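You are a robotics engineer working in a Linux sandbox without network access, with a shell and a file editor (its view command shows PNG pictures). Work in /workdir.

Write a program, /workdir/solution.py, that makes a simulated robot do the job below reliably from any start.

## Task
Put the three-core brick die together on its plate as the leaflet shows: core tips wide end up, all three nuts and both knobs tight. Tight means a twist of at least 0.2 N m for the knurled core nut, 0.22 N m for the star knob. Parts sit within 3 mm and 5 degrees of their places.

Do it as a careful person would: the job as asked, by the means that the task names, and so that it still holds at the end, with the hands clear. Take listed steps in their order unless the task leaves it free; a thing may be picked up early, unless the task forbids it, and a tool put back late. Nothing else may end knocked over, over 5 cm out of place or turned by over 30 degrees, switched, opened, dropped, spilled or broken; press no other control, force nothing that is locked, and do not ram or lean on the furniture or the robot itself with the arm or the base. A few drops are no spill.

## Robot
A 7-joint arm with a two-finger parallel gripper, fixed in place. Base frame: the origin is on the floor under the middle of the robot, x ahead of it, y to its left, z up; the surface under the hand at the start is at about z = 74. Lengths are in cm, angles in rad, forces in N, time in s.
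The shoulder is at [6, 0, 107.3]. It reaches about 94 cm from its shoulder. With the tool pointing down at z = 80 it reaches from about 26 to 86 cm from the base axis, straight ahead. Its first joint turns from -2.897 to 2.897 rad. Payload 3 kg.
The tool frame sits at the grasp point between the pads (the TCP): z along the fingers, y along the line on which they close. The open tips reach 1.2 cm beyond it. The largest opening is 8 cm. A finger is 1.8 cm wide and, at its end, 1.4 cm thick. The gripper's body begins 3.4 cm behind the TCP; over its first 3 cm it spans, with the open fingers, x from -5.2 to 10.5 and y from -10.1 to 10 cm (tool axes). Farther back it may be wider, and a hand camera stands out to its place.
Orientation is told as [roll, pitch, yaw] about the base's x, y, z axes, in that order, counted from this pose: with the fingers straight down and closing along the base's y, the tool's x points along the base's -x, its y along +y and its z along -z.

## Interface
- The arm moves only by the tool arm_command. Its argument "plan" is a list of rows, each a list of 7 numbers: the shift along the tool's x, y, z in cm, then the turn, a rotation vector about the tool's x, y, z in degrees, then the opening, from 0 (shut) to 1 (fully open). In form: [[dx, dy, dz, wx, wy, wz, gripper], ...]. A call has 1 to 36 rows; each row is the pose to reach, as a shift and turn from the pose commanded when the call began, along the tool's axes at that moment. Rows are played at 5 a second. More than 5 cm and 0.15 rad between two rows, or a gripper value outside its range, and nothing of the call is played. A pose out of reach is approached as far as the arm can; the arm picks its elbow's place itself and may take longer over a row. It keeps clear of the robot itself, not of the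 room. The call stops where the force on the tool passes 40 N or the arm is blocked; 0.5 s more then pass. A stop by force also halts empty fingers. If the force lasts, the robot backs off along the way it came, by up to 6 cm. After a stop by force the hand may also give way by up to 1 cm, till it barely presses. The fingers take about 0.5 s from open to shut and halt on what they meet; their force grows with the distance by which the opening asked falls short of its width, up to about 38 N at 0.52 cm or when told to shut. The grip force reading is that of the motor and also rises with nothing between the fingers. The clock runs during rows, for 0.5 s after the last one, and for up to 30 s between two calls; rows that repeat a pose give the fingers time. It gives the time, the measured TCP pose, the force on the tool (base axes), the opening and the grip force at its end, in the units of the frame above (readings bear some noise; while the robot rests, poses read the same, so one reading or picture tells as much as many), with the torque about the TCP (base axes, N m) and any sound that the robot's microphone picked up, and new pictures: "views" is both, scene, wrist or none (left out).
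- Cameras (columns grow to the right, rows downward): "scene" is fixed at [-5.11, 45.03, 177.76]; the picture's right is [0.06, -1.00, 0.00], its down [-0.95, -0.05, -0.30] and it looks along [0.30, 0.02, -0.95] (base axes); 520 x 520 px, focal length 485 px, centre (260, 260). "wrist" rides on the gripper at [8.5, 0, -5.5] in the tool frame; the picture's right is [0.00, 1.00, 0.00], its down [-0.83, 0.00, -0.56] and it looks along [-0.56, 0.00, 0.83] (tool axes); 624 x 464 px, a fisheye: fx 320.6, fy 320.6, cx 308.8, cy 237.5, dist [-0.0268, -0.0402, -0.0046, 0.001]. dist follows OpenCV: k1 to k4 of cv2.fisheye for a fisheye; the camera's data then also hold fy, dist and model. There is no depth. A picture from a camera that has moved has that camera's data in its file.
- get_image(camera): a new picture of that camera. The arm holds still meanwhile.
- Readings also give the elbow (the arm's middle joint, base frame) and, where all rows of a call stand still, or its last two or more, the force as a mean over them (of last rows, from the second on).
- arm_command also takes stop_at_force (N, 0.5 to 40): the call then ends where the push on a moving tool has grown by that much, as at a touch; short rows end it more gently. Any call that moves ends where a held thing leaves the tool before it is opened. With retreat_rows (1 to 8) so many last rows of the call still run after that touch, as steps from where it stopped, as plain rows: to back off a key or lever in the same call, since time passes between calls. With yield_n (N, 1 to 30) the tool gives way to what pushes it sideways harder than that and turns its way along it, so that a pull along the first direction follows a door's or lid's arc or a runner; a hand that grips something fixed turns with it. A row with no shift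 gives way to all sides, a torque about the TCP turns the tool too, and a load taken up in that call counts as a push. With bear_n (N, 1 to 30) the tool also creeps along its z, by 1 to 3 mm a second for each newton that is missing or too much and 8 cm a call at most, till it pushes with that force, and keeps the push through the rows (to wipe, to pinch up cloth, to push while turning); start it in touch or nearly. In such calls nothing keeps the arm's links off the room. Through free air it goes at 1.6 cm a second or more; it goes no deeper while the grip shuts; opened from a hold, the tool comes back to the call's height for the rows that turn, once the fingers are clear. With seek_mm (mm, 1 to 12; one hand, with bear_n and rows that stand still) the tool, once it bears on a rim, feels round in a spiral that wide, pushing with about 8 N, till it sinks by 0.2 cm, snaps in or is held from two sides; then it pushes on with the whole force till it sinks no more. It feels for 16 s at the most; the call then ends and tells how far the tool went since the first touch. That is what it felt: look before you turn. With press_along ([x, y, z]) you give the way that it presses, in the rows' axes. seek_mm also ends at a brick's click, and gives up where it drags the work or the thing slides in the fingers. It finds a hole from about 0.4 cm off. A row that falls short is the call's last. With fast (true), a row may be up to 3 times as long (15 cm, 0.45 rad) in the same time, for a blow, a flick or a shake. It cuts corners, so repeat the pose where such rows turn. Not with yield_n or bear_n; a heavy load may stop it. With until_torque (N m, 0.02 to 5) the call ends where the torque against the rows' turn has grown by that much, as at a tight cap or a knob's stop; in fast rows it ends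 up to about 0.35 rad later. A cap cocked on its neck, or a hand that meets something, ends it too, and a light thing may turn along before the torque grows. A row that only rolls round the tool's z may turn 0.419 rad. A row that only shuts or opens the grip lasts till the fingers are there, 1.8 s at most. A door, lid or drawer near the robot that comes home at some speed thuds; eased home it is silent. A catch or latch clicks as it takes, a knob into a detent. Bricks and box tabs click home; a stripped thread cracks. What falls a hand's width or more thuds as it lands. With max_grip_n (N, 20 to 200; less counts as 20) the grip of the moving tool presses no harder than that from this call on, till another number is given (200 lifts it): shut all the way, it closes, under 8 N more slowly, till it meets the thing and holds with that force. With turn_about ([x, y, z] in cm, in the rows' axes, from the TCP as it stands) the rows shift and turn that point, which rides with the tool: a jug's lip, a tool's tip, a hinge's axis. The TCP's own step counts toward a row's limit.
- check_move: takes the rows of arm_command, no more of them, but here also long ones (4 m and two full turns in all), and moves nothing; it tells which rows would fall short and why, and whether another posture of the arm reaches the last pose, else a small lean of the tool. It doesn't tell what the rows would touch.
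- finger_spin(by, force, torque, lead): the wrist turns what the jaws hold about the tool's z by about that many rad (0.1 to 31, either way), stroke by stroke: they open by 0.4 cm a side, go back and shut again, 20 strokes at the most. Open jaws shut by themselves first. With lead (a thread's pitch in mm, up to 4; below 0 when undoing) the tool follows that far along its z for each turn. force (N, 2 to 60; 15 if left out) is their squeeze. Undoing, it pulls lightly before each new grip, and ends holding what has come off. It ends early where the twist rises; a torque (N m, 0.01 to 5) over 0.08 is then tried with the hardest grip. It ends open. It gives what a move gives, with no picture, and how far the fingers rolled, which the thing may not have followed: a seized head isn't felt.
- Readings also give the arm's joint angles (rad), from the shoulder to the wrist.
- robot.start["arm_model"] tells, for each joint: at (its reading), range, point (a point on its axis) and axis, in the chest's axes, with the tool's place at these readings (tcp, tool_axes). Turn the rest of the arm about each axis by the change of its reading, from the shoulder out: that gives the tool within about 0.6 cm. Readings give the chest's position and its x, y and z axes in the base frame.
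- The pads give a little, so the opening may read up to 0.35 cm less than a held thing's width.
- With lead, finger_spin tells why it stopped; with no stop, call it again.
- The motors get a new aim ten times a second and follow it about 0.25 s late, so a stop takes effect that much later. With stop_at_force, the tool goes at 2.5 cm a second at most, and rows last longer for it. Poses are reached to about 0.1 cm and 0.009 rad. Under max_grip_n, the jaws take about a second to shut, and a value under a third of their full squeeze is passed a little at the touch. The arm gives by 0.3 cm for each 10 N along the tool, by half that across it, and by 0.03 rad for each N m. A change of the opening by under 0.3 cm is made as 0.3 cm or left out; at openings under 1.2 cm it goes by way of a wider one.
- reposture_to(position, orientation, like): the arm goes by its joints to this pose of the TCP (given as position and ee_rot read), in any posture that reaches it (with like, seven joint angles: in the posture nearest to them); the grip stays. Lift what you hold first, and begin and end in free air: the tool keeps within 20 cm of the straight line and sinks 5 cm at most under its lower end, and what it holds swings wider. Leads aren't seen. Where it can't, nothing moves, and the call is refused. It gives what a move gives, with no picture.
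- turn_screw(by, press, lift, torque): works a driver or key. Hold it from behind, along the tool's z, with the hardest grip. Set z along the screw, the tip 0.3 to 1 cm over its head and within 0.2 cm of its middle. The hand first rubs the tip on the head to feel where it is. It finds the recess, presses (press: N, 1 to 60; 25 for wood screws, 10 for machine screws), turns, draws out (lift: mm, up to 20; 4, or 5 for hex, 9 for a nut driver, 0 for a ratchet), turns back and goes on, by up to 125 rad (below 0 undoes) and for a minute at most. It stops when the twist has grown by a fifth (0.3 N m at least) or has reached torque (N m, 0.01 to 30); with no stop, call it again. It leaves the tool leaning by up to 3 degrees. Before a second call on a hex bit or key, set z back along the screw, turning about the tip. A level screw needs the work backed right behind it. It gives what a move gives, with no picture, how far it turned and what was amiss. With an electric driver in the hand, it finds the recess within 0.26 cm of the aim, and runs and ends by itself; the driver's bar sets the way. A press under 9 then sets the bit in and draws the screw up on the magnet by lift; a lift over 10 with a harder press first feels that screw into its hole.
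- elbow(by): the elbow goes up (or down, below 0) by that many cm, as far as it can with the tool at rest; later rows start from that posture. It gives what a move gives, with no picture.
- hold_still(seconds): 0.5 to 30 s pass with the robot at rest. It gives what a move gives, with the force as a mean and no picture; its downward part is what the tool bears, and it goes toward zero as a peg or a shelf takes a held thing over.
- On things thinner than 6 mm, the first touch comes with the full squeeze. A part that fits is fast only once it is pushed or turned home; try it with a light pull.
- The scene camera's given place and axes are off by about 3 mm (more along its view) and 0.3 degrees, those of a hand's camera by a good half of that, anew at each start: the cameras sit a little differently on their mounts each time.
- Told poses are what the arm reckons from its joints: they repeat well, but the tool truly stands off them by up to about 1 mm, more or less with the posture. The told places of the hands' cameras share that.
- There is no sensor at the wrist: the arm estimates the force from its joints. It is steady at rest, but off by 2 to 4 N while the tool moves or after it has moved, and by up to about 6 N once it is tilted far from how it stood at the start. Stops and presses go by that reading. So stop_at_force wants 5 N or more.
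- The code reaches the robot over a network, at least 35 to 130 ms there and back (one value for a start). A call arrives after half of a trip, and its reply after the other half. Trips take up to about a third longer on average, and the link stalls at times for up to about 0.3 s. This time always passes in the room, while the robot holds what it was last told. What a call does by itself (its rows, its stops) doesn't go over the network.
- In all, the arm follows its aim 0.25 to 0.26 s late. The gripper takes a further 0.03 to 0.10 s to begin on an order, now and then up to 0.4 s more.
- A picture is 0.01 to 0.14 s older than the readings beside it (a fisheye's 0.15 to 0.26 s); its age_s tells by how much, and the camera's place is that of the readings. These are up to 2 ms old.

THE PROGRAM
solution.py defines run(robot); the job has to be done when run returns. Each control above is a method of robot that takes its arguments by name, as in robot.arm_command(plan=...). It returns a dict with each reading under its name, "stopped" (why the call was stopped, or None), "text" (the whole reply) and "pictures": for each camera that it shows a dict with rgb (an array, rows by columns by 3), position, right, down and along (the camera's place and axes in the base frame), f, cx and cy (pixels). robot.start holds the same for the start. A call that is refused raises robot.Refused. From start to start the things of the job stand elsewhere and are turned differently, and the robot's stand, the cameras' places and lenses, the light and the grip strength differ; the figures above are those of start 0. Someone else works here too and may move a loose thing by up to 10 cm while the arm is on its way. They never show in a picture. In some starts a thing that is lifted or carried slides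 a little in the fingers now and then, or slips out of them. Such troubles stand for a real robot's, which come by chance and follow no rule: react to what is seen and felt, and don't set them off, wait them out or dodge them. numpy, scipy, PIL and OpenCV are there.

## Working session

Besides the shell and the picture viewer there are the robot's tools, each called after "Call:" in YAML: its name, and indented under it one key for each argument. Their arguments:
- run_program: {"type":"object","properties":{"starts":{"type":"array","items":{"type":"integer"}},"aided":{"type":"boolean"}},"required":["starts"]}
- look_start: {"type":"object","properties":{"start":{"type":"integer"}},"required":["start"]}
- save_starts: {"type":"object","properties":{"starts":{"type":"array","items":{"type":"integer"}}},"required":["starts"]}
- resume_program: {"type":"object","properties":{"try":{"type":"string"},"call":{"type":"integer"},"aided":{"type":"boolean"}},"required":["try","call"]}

Start 0 reads:
time: 0.0
position: [42.47, 23.48, 105.24]
ee_rot: [0.0, 0.0, 0.0]
ft_force: [0.0, 0.0, 0.0]
torque: [0.0, 0.0, 0.0]
gripper_width: 8.0
gripper_force: 0.2
joint angles: [0.543, -0.321, 0.028, 2.466, 0.01, 0.997, 0.564]
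elbow: [4.0, -0.91, 139.89]
chest position: [0.0, -0.01, 107.28]
chest axes: [[1.0, 0.0, 0.0], [0.0, 1.0, 0.0], [0.0, 0.0, 1.0]]
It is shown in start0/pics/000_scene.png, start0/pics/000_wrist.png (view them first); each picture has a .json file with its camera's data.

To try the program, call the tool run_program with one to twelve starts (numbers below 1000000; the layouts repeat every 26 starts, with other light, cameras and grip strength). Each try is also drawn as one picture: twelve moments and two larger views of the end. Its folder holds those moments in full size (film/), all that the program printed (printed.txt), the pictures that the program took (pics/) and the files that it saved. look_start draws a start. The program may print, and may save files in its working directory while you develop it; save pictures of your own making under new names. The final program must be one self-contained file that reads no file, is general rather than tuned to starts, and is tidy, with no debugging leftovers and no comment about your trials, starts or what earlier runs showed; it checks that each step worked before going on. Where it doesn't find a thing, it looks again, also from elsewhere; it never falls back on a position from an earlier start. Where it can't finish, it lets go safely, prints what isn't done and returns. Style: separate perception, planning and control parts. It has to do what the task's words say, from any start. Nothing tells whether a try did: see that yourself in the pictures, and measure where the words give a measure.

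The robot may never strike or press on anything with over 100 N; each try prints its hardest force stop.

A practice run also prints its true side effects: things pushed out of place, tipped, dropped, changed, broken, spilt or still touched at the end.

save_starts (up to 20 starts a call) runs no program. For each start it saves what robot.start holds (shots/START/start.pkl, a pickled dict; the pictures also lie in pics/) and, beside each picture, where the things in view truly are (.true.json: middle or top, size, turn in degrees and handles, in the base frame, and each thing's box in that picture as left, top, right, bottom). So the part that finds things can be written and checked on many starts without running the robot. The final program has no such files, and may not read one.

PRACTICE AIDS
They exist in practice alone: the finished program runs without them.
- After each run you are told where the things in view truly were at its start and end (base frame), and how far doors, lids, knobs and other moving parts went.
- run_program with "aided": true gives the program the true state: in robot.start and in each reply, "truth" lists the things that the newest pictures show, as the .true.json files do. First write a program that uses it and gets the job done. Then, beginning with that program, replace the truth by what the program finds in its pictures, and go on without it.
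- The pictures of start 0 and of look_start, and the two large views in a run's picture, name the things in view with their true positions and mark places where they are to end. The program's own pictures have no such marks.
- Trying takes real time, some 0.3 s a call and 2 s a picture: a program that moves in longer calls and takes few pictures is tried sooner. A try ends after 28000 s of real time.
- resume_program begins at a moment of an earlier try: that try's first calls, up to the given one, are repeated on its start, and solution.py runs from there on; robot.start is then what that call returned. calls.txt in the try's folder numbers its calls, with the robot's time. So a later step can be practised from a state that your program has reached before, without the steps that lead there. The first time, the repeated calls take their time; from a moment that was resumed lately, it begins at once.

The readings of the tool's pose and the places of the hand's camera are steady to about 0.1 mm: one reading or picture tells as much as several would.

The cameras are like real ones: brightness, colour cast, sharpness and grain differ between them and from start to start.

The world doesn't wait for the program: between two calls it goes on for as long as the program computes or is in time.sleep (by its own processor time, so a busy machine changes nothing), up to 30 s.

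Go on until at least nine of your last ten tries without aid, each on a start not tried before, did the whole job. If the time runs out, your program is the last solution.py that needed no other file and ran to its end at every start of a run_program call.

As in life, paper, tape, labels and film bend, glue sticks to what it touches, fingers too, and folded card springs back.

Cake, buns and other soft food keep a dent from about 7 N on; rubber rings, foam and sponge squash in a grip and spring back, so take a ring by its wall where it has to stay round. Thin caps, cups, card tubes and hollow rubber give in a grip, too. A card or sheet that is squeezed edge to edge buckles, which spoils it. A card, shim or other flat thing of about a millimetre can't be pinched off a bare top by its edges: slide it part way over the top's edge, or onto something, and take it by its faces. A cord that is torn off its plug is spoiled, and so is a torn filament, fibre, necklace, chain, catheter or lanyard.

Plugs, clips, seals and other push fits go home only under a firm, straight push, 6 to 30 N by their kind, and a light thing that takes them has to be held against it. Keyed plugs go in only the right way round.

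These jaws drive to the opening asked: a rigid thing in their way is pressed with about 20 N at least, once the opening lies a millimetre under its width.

```bash
cd /workdir; ls -laR . | head -50; cat start0/pics/*.json
```

```text
.:
total 16
drwxr-xr-x  4 agent agent 4096 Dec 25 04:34 .
drwxr-xr-x 22 root  root  4096 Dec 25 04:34 ..
drwxr-xr-x  2 agent agent 4096 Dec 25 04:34 pics
drwxr-xr-x  3 agent agent 4096 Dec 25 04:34 start0

./pics:
total 8
drwxr-xr-x 2 agent agent 4096 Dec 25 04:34 .
drwxr-xr-x 4 agent agent 4096 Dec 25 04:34 ..

./start0:
total 12
drwxr-xr-x 3 agent agent 4096 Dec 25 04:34 .
drwxr-xr-x 4 agent agent 4096 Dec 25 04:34 ..
drwxr-xr-x 2 agent agent 4096 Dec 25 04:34 pics

./start0/pics:
total 824
drwxr-xr-x 2 agent agent   4096 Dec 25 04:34 .
drwxr-xr-x 3 agent agent   4096 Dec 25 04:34 ..
-rw-r--r-- 1 agent agent    195 Jan  1  1970 000_scene.json
-rw-r--r-- 1 agent agent 454041 Jan  1  1970 000_scene.png
-rw-r--r-- 1 agent agent    269 Jan  1  1970 000_wrist.json
-rw-r--r-- 1 agent agent 368675 Jan  1  1970 000_wrist.png
{"position": [-5.11, 45.03, 177.76], "right": [0.0574, -0.9984, 0.0], "down": [-0.9524, -0.0548, -0.2998], "along": [0.2993, 0.0172, -0.954], "f": 485.0, "cx": 260.0, "cy": 260.0, "age_s": 0.061}{"position": [33.96, 23.5, 110.63], "right": [-0.0009, 1.0, 0.0008], "down": [0.8266, 0.0003, 0.5627], "along": [0.5627, 0.0012, -0.8266], "f": 320.6, "cx": 308.8, "cy": 237.5, "fy": 320.6, "dist": [-0.0268, -0.0402, -0.0046, 0.001], "model": "fisheye", "age_s": 0.175}
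```

View /workdir/start0/pics/000_scene.png

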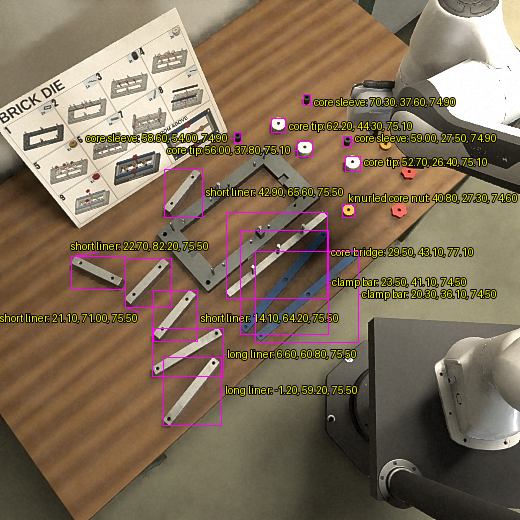

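View /workdir/start0/pics/000_wrist.png

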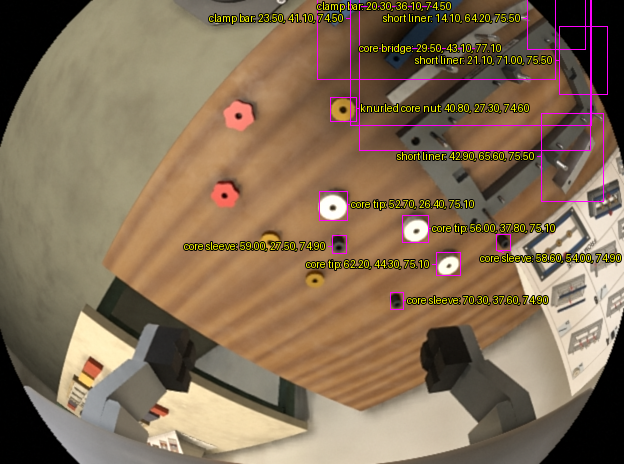

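Call:
save_starts:
  starts: [0,1,2,3,4,5,6,7,8,9,10,11,12,13,14,15,16,17,18,19]

```text
shots/0: start.pkl, pics/000_scene.true.json, pics/000_wrist.true.json
shots/1: start.pkl, pics/000_scene.true.json, pics/000_wrist.true.json
shots/2: start.pkl, pics/000_scene.true.json, pics/000_wrist.true.json
shots/3: start.pkl, pics/000_scene.true.json, pics/000_wrist.true.json
shots/4: start.pkl, pics/000_scene.true.json, pics/000_wrist.true.json
shots/5: start.pkl, pics/000_scene.true.json, pics/000_wrist.true.json
shots/6: start.pkl, pics/000_scene.true.json, pics/000_wrist.true.json
shots/7: start.pkl, pics/000_scene.true.json, pics/000_wrist.true.json
shots/8: start.pkl, pics/000_scene.true.json, pics/000_wrist.true.json
shots/9: start.pkl, pics/000_scene.true.json, pics/000_wrist.true.json
shots/10: start.pkl, pics/000_scene.true.json, pics/000_wrist.true.json
shots/11: start.pkl, pics/000_scene.true.json, pics/000_wrist.true.json
shots/12: start.pkl, pics/000_scene.true.json, pics/000_wrist.true.json
shots/13: start.pkl, pics/000_scene.true.json, pics/000_wrist.true.json
shots/14: start.pkl, pics/000_scene.true.json, pics/000_wrist.true.json
shots/15: start.pkl, pics/000_scene.true.json, pics/000_wrist.true.json
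shots/16: start.pkl, pics/000_scene.true.json, pics/000_wrist.true.json
shots/17: start.pkl, pics/000_scene.true.json, pics/000_wrist.true.json
shots/18: start.pkl, pics/000_scene.true.json, pics/000_wrist.true.json
shots/19: start.pkl, pics/000_scene.true.json, pics/000_wrist.true.json
```

```bash
cd /workdir; nproc; free -g; python3 -c "import sys,numpy,scipy,cv2,PIL;print(sys.version,numpy.__version__,scipy.__version__,cv2.__version__,PIL.__version__)"; pip list 2>/dev/null | head -50
```

```text
2
               total        used        free      shared  buff/cache   available
Mem:               3           0           3           0           0           3
Swap:              0           0           0
3.13.15 (main, Aug  5 2026, 12:25:43) [GCC 15.3.0] 2.3.5 1.16.1 4.12.0 12.3.0
```

```bash
cd /workdir; ls -R shots/0; cat shots/0/pics/000_scene.true.json; echo; cat shots/0/pics/000_wrist.true.json; python3 -c "
import pickle
s=pickle.load(open('shots/0/start.pkl','rb'))
for k,v in s.items():
    if k=='pictures':
        for c,p in v.items(): print(c,{a:(b if a!='rgb' else b.shape) for a,b in p.items()})
    else: print(k,v)
"
```

```text
shots/0:
pics
start.pkl

shots/0/pics:
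000_scene.json
000_scene.png
000_scene.true.json
000_wrist.json
000_wrist.png
000_wrist.true.json
{"time_s": 0.0, "things": [{"name": "core bridge", "centre": [29.5, 43.1, 77.1], "size": [29.0, 1.6, 6.2], "yaw": -46.0, "tilt": 0, "foot_top_z": [74.0, 80.2], "box": [226, 212, 327, 298]}, {"name": "core sleeve", "centre": [59.0, 27.5, 74.9], "size": [1.8, 1.8, 1.8], "yaw": 134.0, "tilt": 0, "foot_top_z": [74.0, 75.8], "box": [343, 136, 351, 146]}, {"name": "core tip", "centre": [56.0, 37.8, 75.1], "size": [3.4, 3.4, 2.2], "yaw": 156.0, "tilt": 0, "foot_top_z": [74.0, 76.2], "box": [297, 141, 312, 156]}, {"name": "core sleeve", "centre": [58.6, 54.0, 74.9], "size": [1.8, 1.8, 1.8], "yaw": 96.0, "tilt": 0, "foot_top_z": [74.0, 75.8], "box": [234, 132, 241, 143]}, {"name": "core tip", "centre": [52.7, 26.4, 75.1], "size": [3.4, 3.4, 2.2], "yaw": -63.0, "tilt": 0, "foot_top_z": [74.0, 76.2], "box": [345, 156, 360, 171]}, {"name": "core sleeve", "centre": [70.3, 37.6, 74.9], "size": [1.8, 1.8, 1.8], "yaw": -25.0, "tilt": 0, "foot_top_z": [74.0, 75.8], "box": [303, 94, 310, 105]}, {"name": "core tip", "centre": [62.2, 44.3, 75.1], "size": [3.4, 3.4, 2.2], "yaw": 128.0, "tilt": 0, "foot_top_z": [74.0, 76.2], "box": [271, 118, 285, 132]}, {"name": "short liner", "centre": [14.1, 64.2, 75.5], "size": [11.9, 1.8, 3.0], "yaw": -34.0, "tilt": 0, "foot_top_z": [74.0, 77.0], "box": [153, 290, 197, 341]}, {"name": "short liner", "centre": [21.1, 71.0, 75.5], "size": [11.9, 1.8, 3.0], "yaw": -37.0, "tilt": 0, "foot_top_z": [74.0, 77.0], "box": [125, 258, 171, 307]}, {"name": "short liner", "centre": [22.7, 82.2, 75.5], "size": [11.9, 1.8, 3.0], "yaw": -112.0, "tilt": 0, "foot_top_z": [74.0, 77.0], "box": [71, 256, 125, 289]}, {"name": "short liner", "centre": [42.9, 65.6, 75.5], "size": [11.9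, 1.8, 3.0], "yaw": -31.0, "tilt": 0, "foot_top_z": [74.0, 77.0], "box": [164, 169, 202, 217]}, {"name": "long liner", "centre": [6.6, 60.8, 75.5], "size": [15.6, 1.8, 3.0], "yaw": -56.0, "tilt": 0, "foot_top_z": [74.0, 77.0], "box": [152, 328, 223, 376]}, {"name": "clamp bar", "centre": [20.3, 36.1, 74.5], "size": [29.0, 1.8, 1.0], "yaw": -46.0, "tilt": 0, "foot_top_z": [74.0, 75.0], "box": [255, 251, 358, 342]}, {"name": "long liner", "centre": [-1.2, 59.2, 75.5], "size": [15.6, 1.8, 3.0], "yaw": 145.0, "tilt": 0, "foot_top_z": [74.0, 77.0], "box": [163, 357, 221, 425]}, {"name": "clamp bar", "centre": [23.5, 41.1, 74.5], "size": [29.0, 1.8, 1.0], "yaw": -36.0, "tilt": 0, "foot_top_z": [74.0, 75.0], "box": [240, 230, 328, 334]}, {"name": "knurled core nut", "centre": [40.8, 27.3, 74.6], "size": [2.7, 2.7, 1.3], "yaw": 109.0, "tilt": 0, "foot_top_z": [74.0, 75.3], "box": [342, 204, 354, 217]}]}
{"time_s": 0.0, "things": [{"name": "core bridge", "centre": [29.5, 43.1, 77.1], "size": [29.0, 1.6, 6.2], "yaw": -46.0, "tilt": 0, "foot_top_z": [74.0, 80.2], "box": [359, -58, 590, 150]}, {"name": "core sleeve", "centre": [59.0, 27.5, 74.9], "size": [1.8, 1.8, 1.8], "yaw": 134.0, "tilt": 0, "foot_top_z": [74.0, 75.8], "box": [332, 235, 346, 253]}, {"name": "core tip", "centre": [56.0, 37.8, 75.1], "size": [3.4, 3.4, 2.2], "yaw": 156.0, "tilt": 0, "foot_top_z": [74.0, 76.2], "box": [402, 215, 428, 242]}, {"name": "core sleeve", "centre": [58.6, 54.0, 74.9], "size": [1.8, 1.8, 1.8], "yaw": 96.0, "tilt": 0, "foot_top_z": [74.0, 75.8], "box": [496, 234, 510, 250]}, {"name": "core tip", "centre": [52.7, 26.4, 75.1], "size": [3.4, 3.4, 2.2], "yaw": -63.0, "tilt": 0, "foot_top_z": [74.0, 76.2], "box": [319, 191, 347, 220]}, {"name": "core sleeve", "centre": [70.3, 37.6, 74.9], "size":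 [1.8, 1.8, 1.8], "yaw": -25.0, "tilt": 0, "foot_top_z": [74.0, 75.8], "box": [390, 292, 403, 309]}, {"name": "core tip", "centre": [62.2, 44.3, 75.1], "size": [3.4, 3.4, 2.2], "yaw": 128.0, "tilt": 0, "foot_top_z": [74.0, 76.2], "box": [436, 252, 460, 275]}, {"name": "short liner", "centre": [14.1, 64.2, 75.5], "size": [11.9, 1.8, 3.0], "yaw": -34.0, "tilt": 0, "foot_top_z": [74.0, 77.0], "box": [527, -17, 585, 49]}, {"name": "short liner", "centre": [21.1, 71.0, 75.5], "size": [11.9, 1.8, 3.0], "yaw": -37.0, "tilt": 0, "foot_top_z": [74.0, 77.0], "box": [559, 26, 607, 94]}, {"name": "short liner", "centre": [22.7, 82.2, 75.5], "size": [11.9, 1.8, 3.0], "yaw": -112.0, "tilt": 0, "foot_top_z": [74.0, 77.0]}, {"name": "short liner", "centre": [42.9, 65.6, 75.5], "size": [11.9, 1.8, 3.0], "yaw": -31.0, "tilt": 0, "foot_top_z": [74.0, 77.0], "box": [541, 113, 603, 201]}, {"name": "long liner", "centre": [6.6, 60.8, 75.5], "size": [15.6, 1.8, 3.0], "yaw": -56.0, "tilt": 0, "foot_top_z": [74.0, 77.0]}, {"name": "clamp bar", "centre": [20.3, 36.1, 74.5], "size": [29.0, 1.8, 1.0], "yaw": -46.0, "tilt": 0, "foot_top_z": [74.0, 75.0], "box": [317, -87, 555, 79]}, {"name": "long liner", "centre": [-1.2, 59.2, 75.5], "size": [15.6, 1.8, 3.0], "yaw": 145.0, "tilt": 0, "foot_top_z": [74.0, 77.0]}, {"name": "clamp bar", "centre": [23.5, 41.1, 74.5], "size": [29.0, 1.8, 1.0], "yaw": -36.0, "tilt": 0, "foot_top_z": [74.0, 75.0], "box": [350, -85, 591, 125]}, {"name": "knurled core nut", "centre": [40.8, 27.3, 74.6], "size": [2.7, 2.7, 1.3], "yaw": 109.0, "tilt": 0, "foot_top_z": [74.0, 75.3], "box": [330, 97, 356, 121]}]}stopped None
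text time: 0.0
position: [42.47, 23.48, 105.24]
ee_rot: [0.0, 0.0, 0.0]
ft_force: [0.0, 0.0, 0.0]
torque: [0.0, 0.0, 0.0]
gripper_width: 8.0
gripper_force: 0.2
joint angles: [0.543, -0.321, 0.028, 2.466, 0.01, 0.997, 0.564]
elbow: [4.0, -0.91, 139.89]
chest position: [0.0, -0.01, 107.28]
chest axes: [[1.0, 0.0, 0.0], [0.0, 1.0, 0.0], [0.0, 0.0, 1.0]]
time 0.0
position [42.47, 23.48, 105.24]
ee_rot [0.0, 0.0, 0.0]
ft_force [0.0, 0.0, 0.0]
torque [0.0, 0.0, 0.0]
gripper_width 8.0
gripper_force 0.2
joint angles [0.543, -0.321, 0.028, 2.466, 0.01, 0.997, 0.564]
elbow [4.0, -0.91, 139.89]
chest position [0.0, -0.01, 107.28]
chest axes [[1.0, 0.0, 0.0], [0.0, 1.0, 0.0], [0.0, 0.0, 1.0]]
scene {'position': array([ -5.11,  45.03, 177.76]), 'right': array([ 0.0574, -0.9984,  0.    ]), 'down': array([-0.9524, -0.0548, -0.2998]), 'along': array([ 0.2993,  0.0172, -0.954 ]), 'f': 485.0, 'cx': 260.0, 'cy': 260.0, 'age_s': 0.061, 'rgb': (520, 520, 3)}
wrist {'position': array([ 33.96,  23.5 , 110.63]), 'right': array([-9.e-04,  1.e+00,  8.e-04]), 'down': array([8.266e-01, 3.000e-04, 5.627e-01]), 'along': array([ 0.5627,  0.0012, -0.8266]), 'f': 320.6, 'cx': 308.8, 'cy': 237.5, 'fy': 320.6, 'dist': array([-0.0268, -0.0402, -0.0046,  0.001 ]), 'model': 'fisheye', 'age_s': 0.175, 'rgb': (464, 624, 3)}
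arm_model {'at': [0.54262, -0.32114, 0.02845, 2.4665, 0.01065, 0.99588, 0.56409], 'range': [[-2.86234, 2.86234], [-1.72788, 1.72788], [-2.86234, 2.86234], [0.10472, 3.03687], [-2.86234, 2.86234], [-0.57596, 3.12414], [-3.64774, 2.07694]], 'point': [[6.0, 0.0, 0.0], [6.0, 0.0, 0.0], [-2.54, -5.15, 29.98], [4.04, -0.91, 32.59], [35.02, 18.79, 18.64], [35.02, 18.79, 18.64], [42.46, 23.49, 7.95]], 'axis': [[0.0, 0.0, 1.0], [-0.5164, 0.8564, 0.0], [-0.2704, -0.163, 0.9489], [-0.5393, 0.8421, -0.009], [0.7095, 0.4486, -0.5434], [-0.5345, 0.8452, -0.0001], [0.0004, 0.0001, -1.0]], 'slides': [False, False, False, False, False, False, False], 'tcp': [42.47, 23.49, -2.05], 'tool_axes': [[-1.0, 0.0001, -0.0004], [0.0001, 1.0, 0.0001], [0.0004, 0.0001, -1.0]]}
```

```bash
cd /workdir; mkdir -p tmp; python3 -c "
import pickle,cv2,numpy as np
ims=[]
for i in range(20):
    s=pickle.load(open(f'shots/{i}/start.pkl','rb'))
    im=s['pictures']['scene']['rgb'][:,:,::-1].copy()
    cv2.putText(im,str(i),(5,25),0,0.8,(0,255,255),2)
    ims.append(im)
    print(i,s['position'],s['ee_rot'],s['pictures']['scene']['position'],s['pictures']['scene']['f'],im.shape)
for k in range(4):
    a=ims[k*6:k*6+6]
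    while len(a)<6: a.append(np.zeros_like(ims[0]))
    cv2.imwrite(f'tmp/sheet{k}.png',np.vstack([np.hstack(a[:3]),np.hstack(a[3:])]))
s=pickle.load(open(f'shots/0/start.pkl','rb'))
cv2.imwrite('tmp/s0.png',cv2.resize(s['pictures']['scene']['rgb'][:,:,::-1],None,fx=3,fy=3,interpolation=cv2.INTER_CUBIC))
"
```

```text
0 [42.47, 23.48, 105.24] [0.0, 0.0, 0.0] [ -5.11  45.03 177.76] 485.0 (520, 520, 3)
1 [47.53, 18.31, 102.66] [0.0, 0.002, -0.002] [ -8.77  49.   180.2 ] 538.4 (520, 520, 3)
2 [21.71, 51.12, 98.26] [0.0, 0.002, -0.002] [ 30.04  -3.87 185.33] 601.2 (520, 520, 3)
3 [45.01, 18.14, 104.26] [0.0, 0.0, 0.0] [ -5.95  40.26 179.94] 520.5 (520, 520, 3)
4 [12.32, 39.14, 101.71] [0.0, 0.002, -0.001] [1.0000e-02 2.7190e+01 1.9008e+02] 621.1 (520, 520, 3)
5 [5.01, 39.15, 105.26] [-0.002, 0.002, 0.001] [ 24.12  28.83 185.33] 521.0 (520, 520, 3)
6 [34.71, 34.45, 104.85] [0.0, 0.002, -0.004] [  2.68  10.86 222.69] 703.6 (520, 520, 3)
7 [8.3, 45.62, 106.16] [0.0, 0.0, 0.0] [ 34.5   15.15 185.57] 545.7 (520, 520, 3)
8 [43.58, 7.92, 105.61] [0.0, 0.0, 0.0] [  9.63  -3.01 220.18] 701.9 (520, 520, 3)
9 [42.12, -15.67, 106.75] [0.0, 0.0, 0.0] [ 16.62   0.28 221.08] 714.3 (520, 520, 3)
10 [7.09, 38.1, 100.38] [0.0, 0.0, 0.0] [ 13.2   18.07 226.28] 710.4 (520, 520, 3)
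11 [33.09, -35.41, 108.64] [0.002, -0.002, 0.002] [  6.36 -24.28 185.65] 583.3 (520, 520, 3)
12 [41.27, 0.89, 104.77] [0.0, 0.0, 0.0] [  7.23 -26.49 185.46] 561.3 (520, 520, 3)
13 [44.94, 17.55, 109.13] [0.0, 0.0, 0.0] [  0.66  35.55 186.27] 488.8 (520, 520, 3)
14 [29.68, 46.69, 102.12] [-0.002, 0.0, 0.002] [ 32.66  26.21 188.66] 534.2 (520, 520, 3)
15 [42.64, 21.27, 105.73] [0.0, 0.0, 0.0] [ 20.87   3.15 215.38] 686.3 (520, 520, 3)
16 [41.96, 36.7, 104.49] [0.0, 0.0, 0.0] [ 10.03  12.63 219.08] 714.3 (520, 520, 3)
17 [35.05, 36.6, 107.47] [0.0, 0.0, 0.0] [ 29.69  10.17 182.79] 488.1 (520, 520, 3)
18 [46.06, -1.46, 99.14] [0.0, 0.0, 0.0] [ 13.2  -24.43 213.38] 701.7 (520, 520, 3)
19 [51.15, -12.41, 103.77] [0.0, 0.0, 0.0] [ -2.32 -32.17 178.11] 556.0 (520, 520, 3)
```

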